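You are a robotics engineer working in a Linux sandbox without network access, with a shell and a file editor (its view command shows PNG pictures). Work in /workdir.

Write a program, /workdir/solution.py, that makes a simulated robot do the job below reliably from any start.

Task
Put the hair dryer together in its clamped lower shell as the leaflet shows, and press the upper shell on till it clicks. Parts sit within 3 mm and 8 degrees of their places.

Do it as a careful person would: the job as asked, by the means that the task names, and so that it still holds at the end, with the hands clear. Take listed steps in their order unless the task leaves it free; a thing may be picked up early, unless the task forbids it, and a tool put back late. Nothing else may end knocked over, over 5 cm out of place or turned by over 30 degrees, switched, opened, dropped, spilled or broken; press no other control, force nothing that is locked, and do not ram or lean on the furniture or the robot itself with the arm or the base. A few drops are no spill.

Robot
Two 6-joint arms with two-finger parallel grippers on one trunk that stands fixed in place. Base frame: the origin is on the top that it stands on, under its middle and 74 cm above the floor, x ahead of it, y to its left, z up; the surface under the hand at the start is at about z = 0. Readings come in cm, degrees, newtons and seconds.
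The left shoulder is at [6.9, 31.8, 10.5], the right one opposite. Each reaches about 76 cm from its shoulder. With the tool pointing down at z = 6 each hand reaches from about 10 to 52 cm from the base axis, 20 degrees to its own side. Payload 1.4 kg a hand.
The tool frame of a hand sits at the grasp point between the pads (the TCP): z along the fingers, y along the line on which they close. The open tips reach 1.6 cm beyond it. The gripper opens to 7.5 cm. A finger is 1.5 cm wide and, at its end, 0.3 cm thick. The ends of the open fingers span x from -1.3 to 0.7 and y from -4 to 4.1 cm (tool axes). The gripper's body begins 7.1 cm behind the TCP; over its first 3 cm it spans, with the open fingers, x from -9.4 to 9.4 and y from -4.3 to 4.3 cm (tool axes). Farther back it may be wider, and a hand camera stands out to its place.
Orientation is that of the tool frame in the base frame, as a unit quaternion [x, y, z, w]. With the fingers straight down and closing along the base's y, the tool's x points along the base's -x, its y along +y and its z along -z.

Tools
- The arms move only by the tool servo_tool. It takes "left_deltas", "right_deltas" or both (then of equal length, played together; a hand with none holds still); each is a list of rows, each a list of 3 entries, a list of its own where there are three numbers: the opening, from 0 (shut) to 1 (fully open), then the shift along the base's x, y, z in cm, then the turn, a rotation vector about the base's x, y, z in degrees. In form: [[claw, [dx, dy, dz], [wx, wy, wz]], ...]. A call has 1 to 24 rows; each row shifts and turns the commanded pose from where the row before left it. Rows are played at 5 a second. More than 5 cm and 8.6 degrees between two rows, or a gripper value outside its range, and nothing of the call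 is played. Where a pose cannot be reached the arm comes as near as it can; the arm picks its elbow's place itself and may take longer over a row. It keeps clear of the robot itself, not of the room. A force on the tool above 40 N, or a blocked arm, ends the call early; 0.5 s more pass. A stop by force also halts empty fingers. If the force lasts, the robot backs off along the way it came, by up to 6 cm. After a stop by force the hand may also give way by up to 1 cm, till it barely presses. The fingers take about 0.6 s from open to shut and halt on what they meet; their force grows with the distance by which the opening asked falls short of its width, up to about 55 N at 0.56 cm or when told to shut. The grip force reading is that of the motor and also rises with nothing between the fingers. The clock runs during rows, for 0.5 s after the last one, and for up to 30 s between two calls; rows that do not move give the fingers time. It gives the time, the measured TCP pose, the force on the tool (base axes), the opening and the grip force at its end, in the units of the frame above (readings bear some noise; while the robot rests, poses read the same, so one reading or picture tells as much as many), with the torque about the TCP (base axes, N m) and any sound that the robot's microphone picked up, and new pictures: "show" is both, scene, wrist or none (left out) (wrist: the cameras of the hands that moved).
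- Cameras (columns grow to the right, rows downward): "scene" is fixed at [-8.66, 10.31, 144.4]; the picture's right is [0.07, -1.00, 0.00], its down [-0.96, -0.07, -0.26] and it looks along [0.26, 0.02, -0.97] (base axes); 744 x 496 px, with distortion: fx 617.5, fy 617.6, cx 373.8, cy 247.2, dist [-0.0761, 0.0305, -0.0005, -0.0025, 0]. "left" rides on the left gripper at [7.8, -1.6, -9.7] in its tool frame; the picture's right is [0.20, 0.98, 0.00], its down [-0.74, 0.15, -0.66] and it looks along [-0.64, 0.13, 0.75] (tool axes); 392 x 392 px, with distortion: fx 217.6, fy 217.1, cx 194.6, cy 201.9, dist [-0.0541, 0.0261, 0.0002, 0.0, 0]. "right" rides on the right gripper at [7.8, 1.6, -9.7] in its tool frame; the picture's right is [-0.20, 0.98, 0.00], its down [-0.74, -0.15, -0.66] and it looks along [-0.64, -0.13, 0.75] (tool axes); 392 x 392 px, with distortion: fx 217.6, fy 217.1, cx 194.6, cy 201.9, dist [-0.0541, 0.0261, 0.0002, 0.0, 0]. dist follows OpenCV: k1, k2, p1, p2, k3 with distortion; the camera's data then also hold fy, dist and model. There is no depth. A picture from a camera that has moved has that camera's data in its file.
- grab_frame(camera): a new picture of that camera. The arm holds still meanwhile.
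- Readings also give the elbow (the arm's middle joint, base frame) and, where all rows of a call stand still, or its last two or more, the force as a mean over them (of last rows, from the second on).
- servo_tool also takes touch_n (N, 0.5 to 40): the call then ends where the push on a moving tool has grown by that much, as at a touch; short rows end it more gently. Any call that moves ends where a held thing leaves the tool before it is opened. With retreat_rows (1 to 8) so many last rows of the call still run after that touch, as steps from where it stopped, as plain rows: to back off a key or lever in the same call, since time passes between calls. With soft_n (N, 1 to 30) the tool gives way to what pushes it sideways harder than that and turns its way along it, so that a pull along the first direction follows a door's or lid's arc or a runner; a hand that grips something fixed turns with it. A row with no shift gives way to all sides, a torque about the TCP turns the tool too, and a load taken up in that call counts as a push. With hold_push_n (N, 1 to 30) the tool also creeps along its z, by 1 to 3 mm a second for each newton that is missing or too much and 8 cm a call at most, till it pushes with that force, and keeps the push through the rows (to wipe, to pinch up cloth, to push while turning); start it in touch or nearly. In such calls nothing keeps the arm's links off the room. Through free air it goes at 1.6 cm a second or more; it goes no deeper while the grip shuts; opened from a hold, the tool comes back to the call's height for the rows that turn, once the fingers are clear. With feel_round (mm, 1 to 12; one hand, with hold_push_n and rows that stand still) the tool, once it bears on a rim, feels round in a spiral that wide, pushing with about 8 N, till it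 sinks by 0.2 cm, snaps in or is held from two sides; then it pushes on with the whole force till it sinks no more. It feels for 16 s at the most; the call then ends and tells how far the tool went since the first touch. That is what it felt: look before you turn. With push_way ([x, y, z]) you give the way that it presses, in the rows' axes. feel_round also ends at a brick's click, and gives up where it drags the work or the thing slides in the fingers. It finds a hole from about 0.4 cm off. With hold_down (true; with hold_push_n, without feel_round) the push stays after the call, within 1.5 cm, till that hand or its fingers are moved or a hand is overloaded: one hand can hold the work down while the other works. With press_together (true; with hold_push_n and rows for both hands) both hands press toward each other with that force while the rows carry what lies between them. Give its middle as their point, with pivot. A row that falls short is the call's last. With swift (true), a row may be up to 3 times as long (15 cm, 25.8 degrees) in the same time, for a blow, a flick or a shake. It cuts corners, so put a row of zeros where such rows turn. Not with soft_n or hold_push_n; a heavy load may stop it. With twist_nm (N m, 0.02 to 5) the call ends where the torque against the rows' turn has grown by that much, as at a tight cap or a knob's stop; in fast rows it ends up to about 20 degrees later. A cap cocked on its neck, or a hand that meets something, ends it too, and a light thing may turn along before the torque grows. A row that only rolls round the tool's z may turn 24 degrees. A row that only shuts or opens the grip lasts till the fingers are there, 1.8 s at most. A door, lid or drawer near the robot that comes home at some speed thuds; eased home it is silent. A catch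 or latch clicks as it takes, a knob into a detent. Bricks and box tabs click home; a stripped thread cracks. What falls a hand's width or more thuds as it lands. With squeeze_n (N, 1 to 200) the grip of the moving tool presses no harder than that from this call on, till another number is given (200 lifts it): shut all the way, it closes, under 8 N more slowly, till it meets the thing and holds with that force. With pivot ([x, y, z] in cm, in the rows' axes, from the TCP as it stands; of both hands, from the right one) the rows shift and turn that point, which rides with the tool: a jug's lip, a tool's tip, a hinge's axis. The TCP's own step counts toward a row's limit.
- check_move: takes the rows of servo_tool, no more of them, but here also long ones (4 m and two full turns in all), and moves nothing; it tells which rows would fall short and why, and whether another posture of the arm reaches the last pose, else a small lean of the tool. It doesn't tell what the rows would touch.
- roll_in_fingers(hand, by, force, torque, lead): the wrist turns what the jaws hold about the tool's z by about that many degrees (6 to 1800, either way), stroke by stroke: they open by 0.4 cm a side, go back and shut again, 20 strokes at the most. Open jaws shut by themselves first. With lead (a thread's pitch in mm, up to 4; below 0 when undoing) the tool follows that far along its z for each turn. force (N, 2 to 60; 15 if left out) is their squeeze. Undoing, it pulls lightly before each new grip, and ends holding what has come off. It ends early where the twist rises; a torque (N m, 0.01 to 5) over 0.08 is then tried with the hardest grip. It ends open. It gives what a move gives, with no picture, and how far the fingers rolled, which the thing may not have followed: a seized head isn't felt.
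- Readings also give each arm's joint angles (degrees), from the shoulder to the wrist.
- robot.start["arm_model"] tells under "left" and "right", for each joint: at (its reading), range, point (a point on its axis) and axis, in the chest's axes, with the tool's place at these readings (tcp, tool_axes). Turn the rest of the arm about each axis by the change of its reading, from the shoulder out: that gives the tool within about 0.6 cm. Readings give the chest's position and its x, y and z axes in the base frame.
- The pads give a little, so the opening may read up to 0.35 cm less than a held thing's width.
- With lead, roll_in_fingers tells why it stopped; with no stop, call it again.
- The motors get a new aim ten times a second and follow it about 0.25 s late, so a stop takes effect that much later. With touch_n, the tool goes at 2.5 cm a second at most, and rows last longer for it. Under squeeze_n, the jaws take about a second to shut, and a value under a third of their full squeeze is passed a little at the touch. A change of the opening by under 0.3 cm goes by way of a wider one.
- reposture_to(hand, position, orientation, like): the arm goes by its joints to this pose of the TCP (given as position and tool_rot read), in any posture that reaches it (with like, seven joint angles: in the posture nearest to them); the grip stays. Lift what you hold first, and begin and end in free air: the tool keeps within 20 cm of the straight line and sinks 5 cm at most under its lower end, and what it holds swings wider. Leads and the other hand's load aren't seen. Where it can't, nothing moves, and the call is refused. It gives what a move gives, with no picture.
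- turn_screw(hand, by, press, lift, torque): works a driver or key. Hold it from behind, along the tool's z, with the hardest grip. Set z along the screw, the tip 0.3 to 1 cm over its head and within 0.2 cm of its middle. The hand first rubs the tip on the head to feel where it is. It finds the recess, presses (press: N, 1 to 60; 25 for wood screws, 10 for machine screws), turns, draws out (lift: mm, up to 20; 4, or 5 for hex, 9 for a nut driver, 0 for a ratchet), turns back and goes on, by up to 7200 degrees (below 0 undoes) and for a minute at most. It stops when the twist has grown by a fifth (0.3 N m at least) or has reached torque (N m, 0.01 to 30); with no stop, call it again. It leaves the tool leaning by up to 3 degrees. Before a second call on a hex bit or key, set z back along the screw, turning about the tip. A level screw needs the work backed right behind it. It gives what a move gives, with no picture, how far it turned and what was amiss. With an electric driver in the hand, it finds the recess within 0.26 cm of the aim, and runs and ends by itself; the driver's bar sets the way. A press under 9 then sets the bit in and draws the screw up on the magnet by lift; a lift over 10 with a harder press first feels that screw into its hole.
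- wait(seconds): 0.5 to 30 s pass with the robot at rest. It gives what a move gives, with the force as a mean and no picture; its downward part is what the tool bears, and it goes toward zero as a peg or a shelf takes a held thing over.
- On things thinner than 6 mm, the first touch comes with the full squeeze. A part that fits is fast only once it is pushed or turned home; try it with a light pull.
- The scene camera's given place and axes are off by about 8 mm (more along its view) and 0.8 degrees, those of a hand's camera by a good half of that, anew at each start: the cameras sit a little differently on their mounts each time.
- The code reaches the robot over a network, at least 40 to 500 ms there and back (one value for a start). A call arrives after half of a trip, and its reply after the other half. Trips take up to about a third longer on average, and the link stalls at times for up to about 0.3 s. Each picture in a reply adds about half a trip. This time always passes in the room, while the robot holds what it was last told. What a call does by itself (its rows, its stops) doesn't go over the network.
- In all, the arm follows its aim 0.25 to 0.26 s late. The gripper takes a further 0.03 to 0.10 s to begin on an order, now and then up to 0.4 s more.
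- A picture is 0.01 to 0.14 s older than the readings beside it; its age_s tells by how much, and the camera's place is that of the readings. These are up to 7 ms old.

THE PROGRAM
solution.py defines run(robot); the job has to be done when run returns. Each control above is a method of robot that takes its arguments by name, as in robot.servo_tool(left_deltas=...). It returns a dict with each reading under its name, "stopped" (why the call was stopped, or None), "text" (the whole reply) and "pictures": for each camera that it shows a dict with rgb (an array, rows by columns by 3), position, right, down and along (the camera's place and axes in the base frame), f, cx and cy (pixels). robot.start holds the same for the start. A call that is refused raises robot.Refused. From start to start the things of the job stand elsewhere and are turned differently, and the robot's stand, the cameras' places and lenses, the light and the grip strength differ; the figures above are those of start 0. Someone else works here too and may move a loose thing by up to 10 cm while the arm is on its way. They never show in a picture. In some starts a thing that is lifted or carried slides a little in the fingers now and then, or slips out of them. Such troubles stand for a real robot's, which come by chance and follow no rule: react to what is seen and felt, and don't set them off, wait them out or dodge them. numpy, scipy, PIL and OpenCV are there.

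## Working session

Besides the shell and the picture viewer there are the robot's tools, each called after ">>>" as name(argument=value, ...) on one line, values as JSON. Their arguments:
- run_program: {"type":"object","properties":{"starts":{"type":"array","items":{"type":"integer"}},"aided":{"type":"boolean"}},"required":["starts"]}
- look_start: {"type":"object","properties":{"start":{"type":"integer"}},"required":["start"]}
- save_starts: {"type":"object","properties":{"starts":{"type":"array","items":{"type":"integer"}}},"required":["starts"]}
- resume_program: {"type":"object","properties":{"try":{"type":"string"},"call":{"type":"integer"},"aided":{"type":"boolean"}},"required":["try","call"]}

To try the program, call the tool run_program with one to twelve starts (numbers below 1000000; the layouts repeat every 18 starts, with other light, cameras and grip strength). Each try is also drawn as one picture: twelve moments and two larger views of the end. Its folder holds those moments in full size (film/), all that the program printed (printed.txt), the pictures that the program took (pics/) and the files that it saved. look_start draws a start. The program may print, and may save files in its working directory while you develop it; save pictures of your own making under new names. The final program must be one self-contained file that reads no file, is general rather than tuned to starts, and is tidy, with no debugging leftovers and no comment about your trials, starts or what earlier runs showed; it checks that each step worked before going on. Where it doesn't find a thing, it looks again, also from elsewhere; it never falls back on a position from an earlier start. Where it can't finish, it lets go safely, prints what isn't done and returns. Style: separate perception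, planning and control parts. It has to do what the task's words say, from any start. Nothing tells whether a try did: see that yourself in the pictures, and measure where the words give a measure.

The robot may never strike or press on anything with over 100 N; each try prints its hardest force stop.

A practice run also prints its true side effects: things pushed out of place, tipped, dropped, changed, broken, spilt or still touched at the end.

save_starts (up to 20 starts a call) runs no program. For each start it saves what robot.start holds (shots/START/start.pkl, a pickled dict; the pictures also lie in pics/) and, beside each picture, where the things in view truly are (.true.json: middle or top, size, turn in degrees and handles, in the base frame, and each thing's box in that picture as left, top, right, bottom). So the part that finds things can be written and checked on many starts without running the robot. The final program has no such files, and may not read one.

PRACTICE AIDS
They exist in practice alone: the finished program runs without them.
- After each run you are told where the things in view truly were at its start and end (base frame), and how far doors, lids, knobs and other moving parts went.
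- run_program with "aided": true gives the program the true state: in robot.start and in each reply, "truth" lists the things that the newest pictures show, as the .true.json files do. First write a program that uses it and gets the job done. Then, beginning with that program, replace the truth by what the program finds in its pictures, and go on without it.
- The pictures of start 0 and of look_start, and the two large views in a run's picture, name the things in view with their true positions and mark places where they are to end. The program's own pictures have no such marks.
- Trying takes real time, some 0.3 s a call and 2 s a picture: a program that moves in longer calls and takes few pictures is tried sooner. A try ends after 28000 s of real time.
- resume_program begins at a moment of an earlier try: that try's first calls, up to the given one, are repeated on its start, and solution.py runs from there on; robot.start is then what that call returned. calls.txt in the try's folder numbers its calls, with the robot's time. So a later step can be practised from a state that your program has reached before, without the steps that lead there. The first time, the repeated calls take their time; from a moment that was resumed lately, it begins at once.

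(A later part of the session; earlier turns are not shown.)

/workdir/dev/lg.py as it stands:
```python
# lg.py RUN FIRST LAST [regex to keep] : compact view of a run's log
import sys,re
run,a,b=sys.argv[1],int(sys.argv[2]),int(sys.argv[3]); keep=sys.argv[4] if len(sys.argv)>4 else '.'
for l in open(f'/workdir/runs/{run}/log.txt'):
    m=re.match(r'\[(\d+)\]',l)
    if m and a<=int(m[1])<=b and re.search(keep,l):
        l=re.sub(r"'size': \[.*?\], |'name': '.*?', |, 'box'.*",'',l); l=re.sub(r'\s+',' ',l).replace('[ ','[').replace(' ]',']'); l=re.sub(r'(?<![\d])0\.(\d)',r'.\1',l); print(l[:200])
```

>>> run_program(starts=[14,19,26,27,29,30,32,33,16,43], aided=true)

```text
start 14: the program ran to its end; ended at 530 s after 346 calls; force stops 0; side effects: none; picture: runs/017_start14/film.png
truly, at the start (base frame, cm): nozzle grille middle [31.5, 39.0, 3.0], turned -90.0 degrees; lint filter middle [32.5, 44.0, 4.1], turned -90.0 degrees; intake grille middle [32.5, 49.0, 4.1], turned -90.0 degrees; heater coil middle [31.4, 33.6, 3.1], turned -63.0 degrees; fan motor middle [46.8, 62.0, 3.6], turned -112.0 degrees; cool-air button middle [36.7, 1.8, 1.6], turned -44.0 degrees; heat switch middle [22.5, -26.0, 1.6], turned -40.0 degrees; speed switch middle [47.5, -1.0, 1.6], turned -2.0 degrees; capacitor middle [38.7, 10.0, 1.1], turned 148.0 degrees; cord sleeve middle [42.2, -36.5, 1.2], turned 63.0 degrees; upper dryer shell middle [52.6, -19.5, 2.2], turned 79.0 degrees; clean sled middle [30.0, 91.0, 1.6], turned -90.0 degrees; taped drive lid middle [42.1, 87.0, 2.5], turned -90.0 degrees
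truly, at the end (base frame, cm): lint filter middle [40.5, 16.4, 5.1], turned -90.0 degrees; intake grille middle [40.5, 15.2, 5.2], turned -90.0 degrees; heater coil middle [40.5, 27.5, 5.2], turned -90.0 degrees; fan motor middle [40.5, 20.0, 5.1], turned -90.0 degrees; cool-air button middle [36.7, 1.9, 1.6], turned -44.0 degrees; heat switch middle [22.5, -26.0, 1.6], turned -40.0 degrees; speed switch middle [47.5, -1.0, 1.6], turned -2.0 degrees; capacitor middle [38.7, 10.0, 1.1], turned 148.0 degrees; cord sleeve middle [42.2, -36.5, 1.2], turned 63.0 degrees; upper dryer shell middle [52.6, -19.5, 2.2], turned 79.0 degrees; leaflet middle [60.8, 25.6, 13.3], turned -91.0 degrees
cool-air button: the fingers did not close on the cool-air button
cool-air button: the fingers did not close on the cool-air button
cool-air button: the fingers did not close on the cool-air button
cool-air button: the fingers did not close on the cool-air button
Not done: the cool-air button could not be fitted. Parts that are not in their places: cool-air button, heat switch, speed switch, capacitor, cord sleeve, upper shell.
calls 346 cpu 112 s robot time 529.8 MB 212

start 19: the program ran to its end; ended at 972 s after 479 calls; force stops 0; side effects: none; picture: runs/017_start19/film.png
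truly, at the start (base frame, cm): nozzle grille middle [31.5, 39.0, 3.0], turned -90.0 degrees; lint filter middle [32.5, 44.0, 4.1], turned -90.0 degrees; intake grille middle [32.5, 49.0, 4.1], turned -90.0 degrees; heater coil middle [16.0, 38.5, 2.6], turned 138.0 degrees; fan motor middle [29.3, 26.7, 4.2], turned -23.0 degrees; heat switch middle [17.8, 14.4, 1.6], turned 125.0 degrees; speed switch middle [35.6, 2.3, 1.6], turned 19.0 degrees; cord sleeve middle [28.5, -31.5, 1.2], turned -160.0 degrees; upper dryer shell middle [54.7, -26.5, 2.2], turned 99.0 degrees; clean sled middle [30.0, 91.0, 1.6], turned -90.0 degrees; taped drive lid middle [42.1, 87.0, 2.5], turned -90.0 degrees
truly, at the end (base frame, cm): nozzle grille middle [40.5, 31.3, 5.1], turned -90.0 degrees; lint filter middle [40.5, 16.4, 5.1], turned -90.0 degrees; intake grille middle [40.5, 15.0, 5.1], turned -90.0 degrees; heater coil middle [40.5, 27.5, 5.2], turned -90.0 degrees; fan motor middle [40.5, 20.2, 5.1], turned -90.0 degrees; cool-air button middle [34.9, 19.4, 5.5], turned -92.0 degrees; heat switch middle [17.6, 14.8, 1.6], turned 125.0 degrees; speed switch middle [35.6, 2.3, 1.6], turned 19.0 degrees; capacitor middle [38.7, 9.3, 1.1], turned -75.0 degrees; cord sleeve middle [28.5, -31.5, 1.2], turned -160.0 degrees; leaflet middle [62.4, 17.0, 13.3], turned -90.0 degrees
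   [110] STOPPED stopped in row 10 (left hand): the held thing left the tool; the commanded pose is now the measured one
fan motor: stopped in row 10 (left hand): the held thing left the tool; the commanded pose is now the measured one
fan motor: the left hand fell short
heat switch: the fingers did not close on the heat switch
heat switch: the fingers did not close on the heat switch
heat switch: the fingers did not close on the heat switch
heat switch: the fingers did not close on the heat switch
Not done: the heat switch could not be fitted. Parts that are not in their places: heat switch, speed switch, capacitor, cord sleeve, upper shell.
calls 479 cpu 158 s robot time 971.2 MB 278

start 26: the program ran to its end; ended at 1755 s after 341 calls; force stops 0; side effects: none; picture: runs/017_start26/film.png
truly, at the start (base frame, cm): nozzle grille middle [31.5, 39.0, 3.0], turned -90.0 degrees; lint filter middle [32.5, 44.0, 4.1], turned -90.0 degrees; intake grille middle [32.5, 49.0, 4.1], turned -90.0 degrees; heater coil middle [57.9, 52.5, 2.6], turned -144.0 degrees; fan motor middle [16.2, 24.5, 3.6], turned -25.0 degrees; cool-air button middle [18.6, 5.1, 1.6], turned -31.0 degrees; heat switch middle [49.1, 8.4, 1.6], turned -74.0 degrees; speed switch middle [35.7, 3.8, 1.6], turned 146.0 degrees; capacitor middle [27.7, -33.2, 1.1], turned 134.0 degrees; cord sleeve middle [23.8, -14.3, 1.2], turned 134.0 degrees; upper dryer shell middle [49.0, -21.7, 2.2], turned 15.0 degrees; clean sled middle [30.0, 91.0, 1.6], turned -90.0 degrees; taped drive lid middle [42.1, 87.0, 2.5], turned -90.0 degrees
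truly, at the end (base frame, cm): nozzle grille middle [31.5, 39.0, 3.0], turned -90.0 degrees; lint filter middle [32.5, 44.0, 4.1], turned -90.0 degrees; intake grille middle [32.5, 49.0, 4.1], turned -90.0 degrees; fan motor middle [16.2, 24.5, 3.6], turned -25.0 degrees; cool-air button middle [18.6, 5.1, 1.6], turned -31.0 degrees; heat switch middle [49.1, 8.4, 1.6], turned -74.0 degrees; speed switch middle [35.7, 3.8, 1.6], turned 146.0 degrees; capacitor middle [27.7, -33.2, 1.1], turned 134.0 degrees; cord sleeve middle [23.8, -14.3, 1.2], turned 134.0 degrees; upper dryer shell middle [49.0, -21.7, 2.2], turned 15.0 degrees; leaflet middle [61.7, 20.2, 13.3], turned -90.0 degrees
heater coil: the fingers did not close on the heater coil
heater coil: the heater coil was not found
heater coil: the heater coil was not found
heater coil: the heater coil was not found
heater coil: the heater coil was not found
Not done: the heater coil could not be fitted. Parts that are not in their places: heater coil, fan motor, nozzle grille, lint filter, intake grille, cool-air button, heat switch, speed switch, capacitor, cord sleeve, upper shell.
calls 341 cpu 1233 s robot time 1755.3 MB 349

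start 27: the program ran to its end; ended at 1552 s after 676 calls; force stops 0; side effects: none; picture: runs/017_start27/film.png
truly, at the start (base frame, cm): nozzle grille middle [21.0, 1.5, 3.0], turned 0.0 degrees; lint filter middle [16.0, 2.5, 4.1], turned 0.0 degrees; intake grille middle [11.0, 2.5, 4.1], turned 0.0 degrees; heater coil middle [16.4, 22.8, 2.6], turned 65.0 degrees; fan motor middle [23.1, -13.4, 3.6], turned 96.0 degrees; cool-air button middle [59.3, -17.2, 1.6], turned -42.0 degrees; heat switch middle [44.9, -14.9, 1.6], turned -133.0 degrees; speed switch middle [55.3, 0.0, 1.6], turned 4.0 degrees; capacitor middle [62.3, 9.7, 1.1], turned 115.0 degrees; cord sleeve middle [56.5, 17.9, 1.2], turned 39.0 degrees; upper dryer shell middle [84.9, 15.0, 2.2], turned 136.0 degrees; leaflet middle [43.3, 33.8, 13.3], turned -3.0 degrees
truly, at the end (base frame, cm): nozzle grille middle [28.7, 10.5, 5.1], turned 0.0 degrees; lint filter middle [16.0, 2.5, 4.1], turned 0.0 degrees; intake grille middle [11.0, 2.5, 4.1], turned 0.0 degrees; heater coil middle [32.5, 10.5, 5.1], turned 0.0 degrees; fan motor middle [40.0, 10.5, 5.1], turned 0.0 degrees; cool-air button middle [59.3, -17.2, 1.6], turned -42.0 degrees; heat switch middle [44.9, -14.9, 1.6], turned -133.0 degrees; speed switch middle [55.3, 0.0, 1.6], turned 4.0 degrees; capacitor middle [62.3, 9.7, 1.1], turned 115.0 degrees; cord sleeve middle [56.5, 17.9, 1.2], turned 39.0 degrees; upper dryer shell middle [84.9, 15.0, 2.2], turned 136.0 degrees; leaflet middle [43.3, 33.8, 13.3], turned -3.0 degrees
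nozzle grille: no grip takes the nozzle grille to its place
nozzle grille: the nozzle grille was not found
nozzle grille: the left hand fell short
nozzle grille: no grip takes the nozzle grille to its place
nozzle grille: the nozzle grille was not found
nozzle grille: the nozzle grille was not found
nozzle grille: no way to look at the nozzle grille
nozzle grille: the nozzle grille was not found
Not done: the nozzle grille could not be fitted. Parts that are not in their places: nozzle grille, lint filter, intake grille, cool-air button, heat switch, speed switch, capacitor, cord sleeve, upper shell.
calls 676 cpu 566 s robot time 1551.8 MB 426

start 29: the program ran to its end; ended at 973 s after 403 calls; force stops 0; side effects: none; picture: runs/017_start29/film.png
truly, at the start (base frame, cm): nozzle grille middle [26.5, 44.0, 3.0], turned -90.0 degrees; lint filter middle [27.5, 49.0, 4.1], turned -90.0 degrees; intake grille middle [27.5, 54.0, 4.1], turned -90.0 degrees; heater coil middle [21.1, 62.9, 2.6], turned -4.0 degrees; fan motor middle [31.7, 67.5, 3.6], turned -96.0 degrees; cool-air button middle [33.2, 4.7, 1.6], turned 65.0 degrees; heat switch middle [37.1, 4.7, 1.6], turned 8.0 degrees; speed switch middle [44.7, 28.4, 1.6], turned -129.0 degrees; capacitor middle [31.9, -16.8, 1.4], turned -101.0 degrees; cord sleeve middle [31.6, 10.4, 1.2], turned -153.0 degrees; upper dryer shell middle [51.3, -12.5, 2.1], turned -74.0 degrees; clean sled middle [25.0, 96.0, 1.6], turned -90.0 degrees; taped drive lid middle [37.1, 92.0, 2.5], turned -90.0 degrees
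truly, at the end (base frame, cm): nozzle grille middle [35.5, 36.1, 5.1], turned -90.0 degrees; lint filter middle [35.5, 21.2, 5.1], turned -90.0 degrees; intake grille middle [36.0, 37.5, 3.4], turned -89.0 degrees; heater coil middle [35.5, 32.5, 5.2], turned -90.0 degrees; fan motor middle [35.5, 25.2, 5.2], turned -90.0 degrees; cool-air button middle [33.2, 4.7, 1.6], turned 65.0 degrees; heat switch middle [37.1, 4.7, 1.6], turned 8.0 degrees; speed switch middle [44.7, 28.4, 1.6], turned -129.0 degrees; capacitor middle [31.9, -16.8, 1.4], turned -101.0 degrees; cord sleeve middle [31.6, 10.4, 1.2], turned -153.0 degrees; upper dryer shell middle [51.3, -12.5, 2.1], turned -74.0 degrees; leaflet middle [57.4, 22.0, 13.3], turned -90.0 degrees
   [78] STOPPED stopped in row 7 (left hand): the held thing left the tool; the commanded pose is now the measured one
fan motor: stopped in row 7 (left hand): the held thing left the tool; the commanded pose is now the measured one
fan motor: the fan motor is not where it was
   [233] STOPPED stopped in row 18 (left hand): the held thing left the tool; the commanded pose is now the measured one
   [233] heard: thud
intake grille: stopped in row 18 (left hand): the held thing left the tool; the commanded pose is now the measured one
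intake grille: the intake grille was not found
intake grille: the intake grille was not found
intake grille: the intake grille was not found
intake grille: the intake grille was not found
Not done: the intake grille could not be fitted. Parts that are not in their places: intake grille, cool-air button, heat switch, speed switch, capacitor, cord sleeve, upper shell.
calls 403 cpu 338 s robot time 972.7 MB 348

start 30: the program ran to its end; ended at 1642 s after 317 calls; force stops 0; side effects: none; picture: runs/017_start30/film.png
truly, at the start (base frame, cm): nozzle grille middle [31.5, 39.0, 3.0], turned -90.0 degrees; lint filter middle [32.5, 44.0, 4.1], turned -90.0 degrees; intake grille middle [32.5, 49.0, 4.1], turned -90.0 degrees; heater coil middle [55.7, 49.1, 2.6], turned -82.0 degrees; fan motor middle [44.0, 50.6, 4.1], turned -90.0 degrees; cool-air button middle [34.1, 7.8, 1.6], turned -17.0 degrees; heat switch middle [40.2, 9.4, 1.6], turned 33.0 degrees; speed switch middle [43.8, 4.7, 1.6], turned -107.0 degrees; capacitor middle [18.2, 12.5, 1.1], turned -29.0 degrees; cord sleeve middle [18.2, -14.8, 1.2], turned 160.0 degrees; upper dryer shell middle [50.2, -17.8, 2.3], turned -3.0 degrees; clean sled middle [30.0, 91.0, 1.6], turned -90.0 degrees; taped drive lid middle [42.1, 87.0, 2.5], turned -90.0 degrees
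truly, at the end (base frame, cm): intake grille middle [32.5, 49.0, 4.1], turned -90.0 degrees; heater coil middle [40.5, 27.7, 5.1], turned -90.0 degrees; fan motor middle [44.0, 50.6, 4.1], turned -90.0 degrees; cool-air button middle [34.1, 7.8, 1.6], turned -17.0 degrees; heat switch middle [40.2, 9.4, 1.6], turned 33.0 degrees; speed switch middle [43.8, 4.7, 1.6], turned -107.0 degrees; capacitor middle [18.2, 12.5, 1.1], turned -29.0 degrees; cord sleeve middle [18.2, -14.8, 1.2], turned 160.0 degrees; upper dryer shell middle [50.2, -17.8, 2.3], turned -3.0 degrees; leaflet middle [60.8, 20.3, 13.3], turned -92.0 degrees
heater coil: the fingers did not close on the heater coil
heater coil: the fingers did not close on the heater coil
heater coil: the fingers did not close on the heater coil
heater coil: no clear path for the right hand
heater coil: the heater coil was not found
heater coil: the heater coil was not found
heater coil: the heater coil was not found
heater coil: the heater coil was not found
Not done: the heater coil could not be fitted. Parts that are not in their places: heater coil, fan motor, nozzle grille, lint filter, intake grille, cool-air button, heat switch, speed switch, capacitor, cord sleeve, upper shell.
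calls 317 cpu 1062 s robot time 1642.3 MB 347

start 32: the program ran to its end; ended at 676 s after 335 calls; force stops 0; side effects: none; picture: runs/017_start32/film.png
truly, at the start (base frame, cm): nozzle grille middle [31.5, 39.0, 3.0], turned -90.0 degrees; lint filter middle [32.5, 44.0, 4.1], turned -90.0 degrees; intake grille middle [32.5, 49.0, 4.1], turned -90.0 degrees; heater coil middle [31.4, 33.6, 3.1], turned -63.0 degrees; fan motor middle [46.8, 62.0, 3.6], turned -112.0 degrees; cool-air button middle [36.7, 1.8, 1.6], turned -44.0 degrees; heat switch middle [22.5, -26.0, 1.6], turned -40.0 degrees; speed switch middle [47.5, -1.0, 1.6], turned -2.0 degrees; capacitor middle [38.7, 10.0, 1.1], turned 148.0 degrees; cord sleeve middle [42.2, -36.5, 1.2], turned 63.0 degrees; upper dryer shell middle [52.6, -19.5, 2.2], turned 79.0 degrees; clean sled middle [30.0, 91.0, 1.6], turned -90.0 degrees; taped drive lid middle [42.1, 87.0, 2.5], turned -90.0 degrees
truly, at the end (base frame, cm): lint filter middle [40.5, 16.4, 5.1], turned -90.0 degrees; intake grille middle [40.5, 15.0, 5.1], turned -90.0 degrees; heater coil middle [40.5, 27.5, 5.1], turned -90.0 degrees; fan motor middle [40.5, 20.2, 5.1], turned -90.0 degrees; cool-air button middle [36.5, 1.9, 1.6], turned -40.0 degrees; heat switch middle [22.5, -26.0, 1.6], turned -40.0 degrees; speed switch middle [47.5, -1.0, 1.6], turned -2.0 degrees; capacitor middle [38.7, 10.0, 1.1], turned 148.0 degrees; cord sleeve middle [42.2, -36.5, 1.2], turned 63.0 degrees; upper dryer shell middle [52.6, -19.5, 2.2], turned 79.0 degrees; leaflet middle [60.8, 25.6, 13.3], turned -91.0 degrees
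cool-air button: the fingers did not close on the cool-air button
cool-air button: the fingers did not close on the cool-air button
cool-air button: the fingers did not close on the cool-air button
cool-air button: the fingers did not close on the cool-air button
Not done: the cool-air button could not be fitted. Parts that are not in their places: cool-air button, heat switch, speed switch, capacitor, cord sleeve, upper shell.
calls 335 cpu 157 s robot time 676.1 MB 210

start 33: the program ran to its end; ended at 553 s after 365 calls; force stops 0; side effects: none; picture: runs/017_start33/film.png
truly, at the start (base frame, cm): nozzle grille middle [31.5, 39.0, 3.0], turned -90.0 degrees; lint filter middle [32.5, 44.0, 4.1], turned -90.0 degrees; intake grille middle [32.5, 49.0, 4.1], turned -90.0 degrees; heater coil middle [50.0, 18.5, 2.6], turned 64.0 degrees; fan motor middle [25.9, 58.7, 3.6], turned -161.0 degrees; cool-air button middle [17.3, -8.5, 1.6], turned 38.0 degrees; heat switch middle [45.1, -13.8, 1.9], turned -101.0 degrees; capacitor middle [26.3, -16.4, 1.1], turned -69.0 degrees; cord sleeve middle [25.0, 3.4, 1.2], turned -118.0 degrees; upper dryer shell middle [51.2, -29.4, 2.2], turned 94.0 degrees; leaflet middle [62.4, 17.0, 13.3], turned -90.0 degrees
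truly, at the end (base frame, cm): nozzle grille middle [40.5, 31.3, 5.1], turned -90.0 degrees; lint filter middle [40.5, 16.4, 5.1], turned -90.0 degrees; intake grille middle [40.5, 15.0, 5.2], turned -90.0 degrees; heater coil middle [40.5, 27.5, 5.2], turned -90.0 degrees; fan motor middle [40.5, 20.2, 5.2], turned -90.0 degrees; cool-air button middle [17.5, -8.2, 1.6], turned 40.0 degrees; heat switch middle [45.1, -13.8, 1.9], turned -101.0 degrees; speed switch middle [25.8, 9.4, 1.6], turned 109.0 degrees; capacitor middle [26.3, -16.4, 1.1], turned -69.0 degrees; cord sleeve middle [25.0, 3.4, 1.2], turned -118.0 degrees; upper dryer shell middle [51.2, -29.4, 2.2], turned 94.0 degrees; leaflet middle [62.4, 17.0, 13.3], turned -90.0 degrees
cool-air button: the fingers did not close on the cool-air button
cool-air button: the fingers did not close on the cool-air button
cool-air button: the fingers did not close on the cool-air button
cool-air button: the fingers did not close on the cool-air button
Not done: the cool-air button could not be fitted. Parts that are not in their places: cool-air button, heat switch, speed switch, capacitor, cord sleeve, upper shell.
calls 365 cpu 102 s robot time 553.1 MB 210

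start 16: the program ran to its end; ended at 1344 s after 247 calls; force stops 1, the hardest at 40 N; side effects: none; picture: runs/017_start16/film.png
truly, at the start (base frame, cm): nozzle grille middle [26.5, 34.0, 3.0], turned -90.0 degrees; lint filter middle [27.5, 39.0, 4.1], turned -90.0 degrees; heater coil middle [23.5, 23.8, 3.2], turned -132.0 degrees; fan motor middle [16.5, 48.6, 3.6], turned 1.0 degrees; cool-air button middle [18.9, -27.6, 1.6], turned 151.0 degrees; heat switch middle [22.7, 3.0, 1.6], turned -21.0 degrees; capacitor middle [40.8, 4.7, 1.1], turned -28.0 degrees; upper dryer shell middle [35.1, -20.5, 2.2], turned -90.0 degrees; leaflet middle [56.8, 11.8, 13.3], turned -87.0 degrees
truly, at the end (base frame, cm): nozzle grille middle [26.5, 34.0, 3.0], turned -90.0 degrees; lint filter middle [27.5, 39.0, 4.1], turned -90.0 degrees; intake grille middle [27.5, 44.0, 4.1], turned -90.0 degrees; heater coil middle [35.5, 22.6, 5.2], turned -90.0 degrees; fan motor middle [16.5, 48.6, 3.6], turned 1.0 degrees; cool-air button middle [18.9, -27.6, 1.6], turned 151.0 degrees; heat switch middle [22.7, 3.0, 1.6], turned -21.0 degrees; capacitor middle [40.8, 4.7, 1.1], turned -28.0 degrees; cord sleeve middle [15.1, -34.3, 1.2], turned 174.0 degrees; upper dryer shell middle [35.1, -20.5, 2.2], turned -90.0 degrees; leaflet middle [56.8, 11.8, 13.3], turned -87.0 degrees
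   [81] STOPPED stopped in row 18 (right hand): the force on the tool passed its limit at 40 N (the readings are from after the stop); the commanded pose is now the measured one
heater coil: stopped in row 18 (right hand): the force on the tool passed its limit at 40 N (the readings are from after the stop); the commanded pose is now the measured one
heater coil: the heater coil was not found
heater coil: the heater coil was not found
heater coil: the heater coil was not found
heater coil: the heater coil was not found
Not done: the heater coil could not be fitted. Parts that are not in their places: heater coil, fan motor, nozzle grille, lint filter, intake grille, cool-air button, heat switch, speed switch, capacitor, cord sleeve, upper shell.
calls 247 cpu 892 s robot time 1343.8 MB 352

start 43: the program ran to its end; ended at 1406 s after 223 calls; force stops 0; side effects: none; picture: runs/017_start43/film.png
truly, at the start (base frame, cm): nozzle grille middle [26.5, 34.0, 3.0], turned -90.0 degrees; lint filter middle [27.5, 39.0, 4.1], turned -90.0 degrees; heater coil middle [23.6, 23.6, 3.2], turned 8.0 degrees; fan motor middle [26.1, 55.4, 3.6], turned -74.0 degrees; cool-air button middle [17.2, 1.5, 1.6], turned 151.0 degrees; heat switch middle [26.2, -37.7, 1.6], turned -163.0 degrees; speed switch middle [19.7, -11.7, 1.6], turned 179.0 degrees; capacitor middle [43.3, -34.8, 1.4], turned -82.0 degrees; cord sleeve middle [35.3, 2.0, 1.2], turned -66.0 degrees; upper dryer shell middle [48.7, -19.4, 2.2], turned -95.0 degrees; leaflet middle [56.0, 15.7, 13.3], turned -88.0 degrees
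truly, at the end (base frame, cm): nozzle grille middle [26.5, 34.0, 3.0], turned -90.0 degrees; lint filter middle [27.5, 39.0, 4.1], turned -90.0 degrees; intake grille middle [27.5, 44.0, 4.1], turned -90.0 degrees; heater coil middle [35.5, 22.6, 5.2], turned -90.0 degrees; fan motor middle [26.1, 55.4, 3.6], turned -74.0 degrees; cool-air button middle [17.2, 1.5, 1.6], turned 151.0 degrees; heat switch middle [26.2, -37.7, 1.6], turned -163.0 degrees; speed switch middle [19.7, -11.7, 1.6], turned 179.0 degrees; capacitor middle [43.3, -34.8, 1.4], turned -82.0 degrees; cord sleeve middle [35.3, 2.0, 1.2], turned -66.0 degrees; upper dryer shell middle [48.7, -19.4, 2.2], turned -95.0 degrees; leaflet middle [56.0, 15.7, 13.3], turned -88.0 degrees
heater coil: the heater coil was not found
heater coil: the heater coil was not found
heater coil: the heater coil was not found
heater coil: the heater coil was not found
Not done: the heater coil could not be fitted. Parts that are not in their places: heater coil, fan motor, nozzle grille, lint filter, intake grille, cool-air button, heat switch, speed switch, capacitor, cord sleeve, upper shell.
calls 223 cpu 989 s robot time 1405.8 MB 350
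```

```bash
cd /workdir; for r in 14 32 33 19; do grep -E "ROUTE (cool|heat s)|opening .* 0.00" runs/017_start$r/log.txt | tail -n 8 | cut -c1-100 | grep -A1 ROUTE | grep -v "^--" | paste - - | sed 's/  */ /g'; done; python dev/lg.py 017_start33 0 9999 | grep -A22 -m1 "PICK .* cool" | cut -c1-150
```

```text
[258] ROUTE cool-air button left lean0 w0.8 to [35. 19.] 0.2 (0s)	[272] opening left 0.00 -> 2.07 grip 32.9
[281] ROUTE cool-air button left lean0 w0.8 to [35. 19.] 0.2 (0s)	[301] opening left 0.00 -> 2.1 grip 31.4
[310] ROUTE cool-air button left lean10 w0.8 to [35. 19.] 0.4 (0s)	[320] opening left 0.00 -> 1.27 grip 34.1
[329] ROUTE cool-air button left lean20 w0.8 to [35. 19.] 1.3 (0s)	[340] opening left 0.00 -> 2.11 grip 32.3
[245] ROUTE cool-air button left lean0 w0.8 to [35. 19.] 0.2 (0s)	[259] opening left 0.00 -> 2.1 grip 31.6
[268] ROUTE cool-air button left lean10 w0.8 to [35. 19.] 0.2 (0s)	[282] opening left 0.00 -> 2.06 grip 32.7
[291] ROUTE cool-air button left lean10 w0.8 to [35. 19.] 0.4 (0s)	[304] opening left 0.00 -> 1.29 grip 33.7
[313] ROUTE cool-air button left lean20 w0.8 to [35. 19.] 1.3 (0s)	[329] opening left 0.00 -> 2.11 grip 33.1
[282] ROUTE cool-air button left lean10 w0.8 to [35. 20.] 0.1 (0s)	[293] opening left 0.00 -> 2.09 grip 34.0
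[302] ROUTE cool-air button left lean0 w0.8 to [35. 20.] 0.3 (0s)	[316] opening left 0.00 -> 1.29 grip 34.2
[326] ROUTE cool-air button left lean0 w0.8 to [35. 20.] 0.3 (0s)	[336] opening left 0.00 -> 1.32 grip 34.9
[346] ROUTE cool-air button left lean20 w0.8 to [35. 20.] 1.3 (0s)	[358] opening left 0.00 -> 1.3 grip 34.8
[395] ROUTE heat switch left lean10 w0.8 to [33. 19.] 0.1 (0s)	[408] opening left 0.00 -> 2.08 grip 32.8
[417] ROUTE heat switch left lean10 w0.8 to [33. 19.] 0.1 (0s)	[434] opening left 0.00 -> 2.06 grip 33.0
[443] ROUTE heat switch left lean0 w0.7 to [33. 19.] 0.3 (0s)	[452] opening left 0.00 -> 1.28 grip 34.2
[461] ROUTE heat switch left lean0 w0.8 to [33. 19.] 1.4 (0s)	[473] opening left 0.00 -> 2.11 grip 32.1
[282] PICK left cool-air button t None 
[285] settle [-.22 -.11 .28 -.58 .03 .21] F [.6 -1. .9] o 3.05 
[286] settle [-.16 -.11 .29 -.61 -.07 -.08] F [-.7 1.2 .3] o 3.05 
[287] settle [-.17 .05 0. -0. .13 -.11] F [-.2 .9 -.3] o 3.05 
[288] track 288 cool-air button q1.12 c.95 e.89 n102 d[.22 -.2 .2 -.63 -.21 .37] at [17.4 -8.46 1.64] y130 err [.1 .04 .04] y2 (t0) 
[289] settle [-.17 -.19 .33 .08 .03 -.39] F [-.2 -1. .4] o 3.05 
[290] settle [-.1 -.03 -.01 .2 .09 -.24] F [-.5 -1.3 .9] o 3.05 
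[291] track 291 cool-air button q1.07 c.95 e.81 n112 d[-.02 -.1 .08 -.39 -.03 -.01] at [17.38 -8.47 1.66] y130 err [.08 .03 .06] y2 (t0) 
[292] settle [.01 .03 -.08 -.01 -.07 -.14] F [.3 .5 -.2] o 3.05 
[293] opening left .00 -> 2.09 grip 34.0 
[295] opening left 3.04 -> 3.0 grip .1 
[296] SETBACK the fingers did not close on the cool-air button 
[296] RECOVER t 437.4 
[298] FIND cool-air button t 440.2 
[300] recognise cool-air button [300] q1.08 at [17.56 -8.38 1.55] y130 err [.06 .02 -.05] y1 (t0) 1s 
[302] track 300 cool-air button q1.09 c.95 e.84 n85 d[.48 .38 .11 -.1 -.19 .45] at [17.29 -8.38 1.66] y130 err [-.21 .02 .06] y1 (t0) 
[302] recognise cool-air button [300, 302] q1.07 at [17.29 -8.38 1.66] y130 err [-.21 .02 .06] y1 (t0) 1s 
[302] ROUTE cool-air button left lean0 w.8 to [35. 20.] .3 (0s) 
[302] PICK left cool-air button t None 
[304] settle [-.09 .04 .2 -.82 .4 -.15] F [.3 1.6 1.3] o 3.0 
[305] track 305 cool-air button q1.10 c.94 e.87 n92 d[-.15 -.03 .05 -.21 .13 -.04] at [17.22 -8.38 1.67] y130 err [-.28 .02 .07] y1 (t0) 
[306] settle [-.16 -.16 .57 -.98 .24 -.23] F [.2 -.6 1.3] o 3.0 
[307] settle [-.12 -.1 .11 -.37 .23 -.25] F [-.5 .2 1.6] o 3.0 
```

```bash
cd /workdir && for r in runs/016_start{21,24,29,30,33,35} runs/014_start{22,31,34,35,41}; do awk '/PRESS/{p=1} p&&/lower \[/{l=$0} p&&/push \[/{print l; exit}' $r/log.txt | sed 's/  */ /g' | cut -c1-90; done; python dev/lg.py 017_start19 0 9999 | grep -A60 -m1 "PICK .* cool" | grep -v "settle\|line_up\|rack\|lower shell" | cut -c1-170 | head -n 24
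```

```text
[883] lower [ 0.06 -0.05 0.11 -0.47 -0.91 0.1 ] F [-0.3 2. 2.8] o 0.01
[1041] lower [-0.01 0.05 0.07 -0.04 -0.65 -0.06] F [ 2.6 -0.8 7.6] o 0.0
[629] lower [ 0.02 -0.04 -0.07 -0.27 -0.45 -0.08] F [ 4. -0.8 8.9] o 0.0
[925] lower [-0.01 -0.07 0.06 -0.35 -0.98 -0. ] F [ 1. -2. 7.3] o 0.0
[711] lower [-0.02 -0.02 0.04 -0.29 -0.52 0.01] F [ 2.6 -1.6 7.7] o 0.0
[580] lower [ 0.03 0.03 0.07 -0.19 -0.75 0.05] F [ 3.3 -0.6 8.5] o 0.0
[804] lower [-0.02 0.02 0.07 -0.17 -0.91 -0.15] F [ 2.7 -0.5 6.6] o 0.0
[642] lower [ 0.06 -0.05 0.07 -0.55 -0.57 -0.11] F [ 2.6 -1.7 6. ] o 0.0
[661] lower [ 0.08 -0.09 0.08 -0.26 -0.47 -0.15] F [ 3.5 -3.4 8.5] o 0.0
[355] PICK left cool-air button t None 
[364] opening left .00 -> .8 grip 37.6 
[366] ROUTE cool-air button left lean8 w.8 to [36. 19.] .1 (0s) 
[380] lower [.03 -.04 .83 -.09 -.28 -.07] F [.2 -.6 .9] o .8 
[381] lower [.06 -.05 .56 -.08 -.18 -.08] F [-.3 -.5 1.2] o .8 
[382] lower [.01 -.06 .44 .08 .05 .18] F [-2.5 .9 1.5] o .8 
[383] lower [.02 0. .42 .08 .06 .25] F [-1.4 .5 3.] o .8 
[384] lower [.01 -.03 .39 .08 .06 .17] F [.3 .6 5.2] o .8 
[385] lower [.06 -.02 -.1 -0. .04 .13] F [-2. -.2 4.] o .8 
[386] lower [.08 .01 -.12 -.01 .04 .22] F [-1. -1. 5.4] o .8 
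[387] lower [.08 .01 -.14 -.09 .04 .1] F [1. -.9 8.9] o .8 
[389] opening left 1.34 -> 1.37 grip .1 
[391] IN PLACE? cool-air button True [.01 -.02 -.08] [.06 .75] truth {'centre': [34.9, 19.4, 5.5], 'yaw': -92.0, 'tilt': 0, 'foot_top_z': [4.0, 7.1]} 
[391] IN PLACE? cool-air button True [.01 -.02 -.08] [.06 .75] truth {'centre': [34.9, 19.4, 5.5], 'yaw': -92.0, 'tilt': 0, 'foot_top_z': [4.0, 7.1]} 
[391] FIND heat switch t None 
[393] recognise heat switch [393] q1.08 at [18.24 14.16 1.55] y34 err [.44 -.24 -.05] y-1 (t0) 1s 
[395] recognise heat switch [393, 395] q1.06 at [18.26 14.25 1.6] y34 err [.46 -.15 -0.] y-1 (t0) 1s 
[395] ROUTE heat switch left lean10 w.8 to [33. 19.] .1 (0s) 
[395] PICK left heat switch t None 
```

```bash
cd /workdir && for r in 43 16 30; do echo $r; python dev/lg.py 017_start$r 0 9999 "heater|SETBACK|opening" | grep -v "FIND\|PICK" | sed "s/truth.*//" | cut -c1-150 | awk '/INSERT/{p=1} p' | head -n 16; done; python dev/lg.py 017_start26 0 9999 "heater|SETBACK|opening|lower \[|settle" | cut -c1-150 | head -n 40
```

```text
43
[36] INSERT left heater coil lower shell t None 
[39] track 39 heater coil q.84 c.75 e.34 n602 d[.02 0. -.01 .08 -.22 .04] at [36.05 23.4 9.19] y1 err [.25 .5 -.01] y0 (t1) loc [.06 .02 -.14 -.37 -.4
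[46] track 46 heater coil q.84 c.74 e.34 n603 d[0. -0. 0. .03 -.12 .02] at [35.77 23.07 7.35] y1 err [.27 .47 .05] y1 (t0) loc [.07 .02 -.14 -.41 -.58
[60] opening left 5.90 -> 5.95 grip .2 
[62] track 62 heater coil q.80 c.71 e.32 n462 d[.02 -.12 -.06 1.41 .42 .44] at [35.81 22.99 5.08] y1 err [.31 .39 -.12] y1 (t1) 
[64] recognise heater coil [64] q.72 at [35.87 22.32 5.02] y2 err [.37 -.28 -.18] y2 (t1) 9s 
[66] recognise heater coil [64, 66] q.00 33s 
[68] recognise heater coil [68] q.00 10s 
[70] recognise heater coil [70] q.00 20s 
[72] recognise heater coil [70, 72] q.00 25s 
[89] recognise heater coil [75, 77, 79, 82, 85, 87, 89] q.00 19s 
[92] recognise heater coil [92] q.00 13s 
[94] recognise heater coil [92, 94] q.00 10s 
[98] recognise heater coil [98] q.00 23s 
[100] recognise heater coil [98, 100] q.00 34s 
[103] recognise heater coil [103] q.00 9s 
16
[35] INSERT left heater coil lower shell t None 
[37] track 37 heater coil q.67 c.65 e.25 n586 d[-.01 -.01 .01 -.1 -.13 -.06] at [35.98 21.87 8.87] y-2 err [.28 -.73 .07] y-2 (t0) loc [-.03 .01 -.2 .
[45] track 45 heater coil q.71 c.70 e.26 n586 d[-0. -0. 0. -.06 -.04 -.06] at [35.88 21.93 7.23] y-2 err [.28 -.67 .13] y-2 (t1) loc [-.03 .01 -.2 .35
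[68] opening left 5.90 -> 5.91 grip .1 
[70] track 70 heater coil q.76 c.71 e.29 n440 d[.05 -.08 -.07 .08 .69 -.3] at [35.86 21.86 5.15] y-2 err [.36 -.74 -.05] y-2 (t2) 
[72] recognise heater coil [72] q.00 14s 
[74] track 74 heater coil q.76 c.75 e.28 n566 d[-.1 -.02 -.05 -.64 2.74 -1.34] at [35.81 21.28 5.05] y0 err [.31 -1.32 -.15] y0 (t2) 
[74] recognise heater coil [72, 74] q.74 at [35.81 21.28 5.05] y0 err [.31 -1.32 -.15] y0 (t2) 16s 
[76] track 74 heater coil q.82 c.79 e.30 n496 d[-.01 .01 .03 .18 .21 -.45] at [35.68 20.82 5.33] y-71 err [.18 -1.78 .13] y-71 (t2) 
[76] recognise heater coil [72, 74, 76] q.62 at [35.68 20.82 5.33] y-71 err [.18 -1.78 .13] y-71 (t2) 25s 
[78] recognise heater coil [72, 74, 76, 78] q.00 37s 
[80] recognise heater coil [80] q.00 8s 
[81] SETBACK stopped in row 18 (right hand): the force on the tool passed its limit at 40 N (the readings are from after the stop); the commanded pose
[85] recognise heater coil [85] q.00 9s 
[89] recognise heater coil [89] q.00 9s 
[92] recognise heater coil [89, 92] q.00 12s 
30
[38] INSERT left heater coil lower shell t None 
[40] track 40 heater coil q1.02 c.79 e.48 n608 d[.01 0. -.01 .14 .4 .1] at [41.27 28.14 8.08] y1 err [.57 .24 -.02] y-0 (t21) loc [-.37 -0. -.37 -.5 .
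[45] track 45 heater coil q1.02 c.79 e.48 n594 d[0. 0. 0. .12 .06 .08] at [41.13 27.92 7.09] y1 err [.53 .22 -.01] y-0 (t20) loc [-.38 -0. -.37 -.63 .
[57] opening left 5.90 -> 5.85 grip .1 
[59] track 59 heater coil q.71 c.66 e.27 n462 d[.06 .02 -.04 2.69 .25 .4] at [41.08 27.8 5.22] y1 err [.58 .2 .12] y1 (t22) 
[61] recognise heater coil [61] q.96 at [41.03 27.33 5.19] y4 err [.53 -.27 .09] y4 (t22) 1s 
[63] track 63 heater coil q.74 c.66 e.30 n627 d[-.08 .03 -.1 .25 .64 .3] at [41.1 27.2 5.17] y5 err [.6 -.4 .07] y5 (t22) 
[63] recognise heater coil [61, 63] q.89 at [41.1 27.2 5.17] y5 err [.6 -.4 .07] y5 (t22) 12s 
[63] IN PLACE? heater coil False [.05 -.68 .02] [.68 7.65] 
[63] ROUTE heater coil left lean10 w5.4 to [41. 28.] .5 (0s) 
[68] track 68 heater coil q.89 c.71 e.41 n485 d[-0. .05 -.01 -.11 .06 -.01] at [41.1 27.24 5.16] y5 err [.6 -.36 .06] y5 (t22) 
[71] track 71 heater coil q.92 c.81 e.37 n503 d[.01 0. -.02 -.2 .05 -.03] at [41.14 27.24 5.15] y5 err [.64 -.36 .05] y5 (t21) 
[79] opening left .00 -> .0 grip 28.8 
[81] opening left 6.90 -> 6.84 grip .0 
[82] SETBACK the fingers did not close on the heater coil 
[86] recognise heater coil [86] q.78 at [41.19 26.64 5.1] y5 err [.69 -1.06 0.] y5 (t22) 9s 
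[19] recognise heater coil [19, 16, 14, 11, 8, 5, 3] q.89 at [59.09 51.52 2.6] y-55 err [1.19 -.98 -0.] y-1 (t0) 10s 
[19] FIND heater coil t None 
[22] recognise heater coil [22] q1.00 at [59.43 51.78 2.77] y-55 err [1.53 -.72 .17] y-1 (t0) 2s 
[24] track 22 heater coil q.89 c.58 e.49 n672 d[.08 .24 .17 .12 -.3 -.48] at [58.81 51.87 2.62] y-51 err [.91 -.63 .02] y3 (t0) 
[24] recognise heater coil [22, 24] q.96 at [58.81 51.87 2.62] y-51 err [.91 -.63 .02] y3 (t0) 2s 
[24] ROUTE heater coil left lean30 w5.2 to [20. 65.] > left lean10 w5.4 to [41. 27.] 9.0 (0s) 
[24] PICK left heater coil t None 
[26] settle [-.12 -.06 .45 .3 -.38 .02] F [-8.6 -3.6 -1.5] o 7.5 
[27] settle [-.09 -.15 .33 .29 -.25 -.09] F [-3.2 -1. 1.1] o 7.5 
[28] settle [.13 -.02 .09 .03 -.1 -.13] F [-3.1 -.8 -1.2] o 7.5 
[29] track 29 heater coil q.76 c.54 e.39 n913 d[.03 .19 .07 .33 .05 -.16] at [58.9 51.89 2.63] y-52 err [1. -.61 .03] y2 (t0) 
[30] settle [.13 -.06 .21 -.23 .05 .07] F [1.3 -.9 .3] o 7.5 
[31] settle [.06 -.07 .05 -.37 .14 .02] F [-2.2 -.9 1.] o 7.5 
[32] track 32 heater coil q.82 c.60 e.40 n843 d[-.05 .05 .02 .07 .03 0.] at [58.87 51.92 2.63] y-52 err [.97 -.58 .03] y2 (t0) 
[33] settle [.14 -.05 .06 -.42 .1 0.] F [-3.1 -.7 .3] o 7.5 
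[34] settle [-0. -.09 -.45 -.27 .36 .09] F [.6 .6 1.8] o 7.5 
[35] settle [-.09 -.09 -.82 -.3 .46 .11] F [-.7 .4 -.8] o 7.5 
[36] settle [-.05 -.09 -.51 -.26 .5 -.04] F [-.3 -.1 -1.2] o 7.5 
[37] settle [.04 -.04 -.19 -.19 .3 -.07] F [-2.3 -1.1 -1.3] o 7.5 
[38] settle [.04 -.04 -.24 .04 .12 -.17] F [6.5 1.7 .8] o 7.5 
[39] settle [.02 .02 -.23 -.14 .19 -.04] F [8.8 2.8 -.1] o 7.5 
[40] opening left .00 -> 5.12 grip 31.1 
[42] track 42 heater coil q1.00 c.68 e.53 n724 d[.03 .05 .04 -.33 .77 -.55] at [58.91 52.11 6.3] y-52 err [1.11 -.49 .1] y1 (t1) loc [-.17 .02 -0. .12
[42] ROUTE heater coil left lean31 w5.2 to [20. 65.] > left lean10 w5.4 to [41. 27.] 2.6 (0s) 
[42] PUT_DOWN left heater coil t None 
[45] track 45 heater coil q.95 c.63 e.52 n732 d[-0. 0. -0. .01 .02 -.14] at [20.1 64.69 6.51] y29 err [.9 -.01 .71] y0 (t3) loc [-.18 .02 0. .17 .76 .
[46] settle [.12 -.1 .39 -.07 -.49 -.2] F [-.2 -.3 1.1] o 5.12 
[54] lower [.06 .03 .75 .09 -.03 -.1] F [1. 2.1 2.4] o 5.12 
[55] lower [.04 .06 .73 .24 .02 -.12] F [1.6 .6 5.1] o 5.12 
[56] lower [-.02 .2 .63 .65 .16 .08] F [.8 .9 5.6] o 5.12 
[57] lower [.04 .19 .59 .98 -.04 .11] F [0. -1.6 7.] o 5.12 
[59] opening left 6.40 -> 6.42 grip .0 
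[61] track 61 heater coil q.71 c.60 e.30 n826 d[-.11 .08 .02 .65 -.06 -.25] at [19.93 65.22 2.99] y30 err [1.03 .22 .39] y-0 (t7) 
[61] ROUTE heater coil left lean10 w5.4 to [42. 27.] .1 (0s) 
[61] PICK left heater coil t None 
[63] settle [-.13 -.08 .29 .28 .16 -.12] F [.5 .2 1.7] o 7.52 
[64] settle [-.08 -.05 .26 .37 .2 -.1] F [-.2 -1. .4] o 7.52 
[65] settle [-.01 -.02 .19 .39 .1 -.24] F [-.5 -.3 0.] o 7.52 
[66] track 66 heater coil q.72 c.63 e.30 n547 d[-.03 -.58 .04 .22 -.63 .27] at [19.9 64.64 3.02] y30 err [1. -.36 .42] y0 (t7) 
[67] settle [-.02 .06 -.34 -.44 .18 -.01] F [1.2 1.3 1.1] o 7.52 
```

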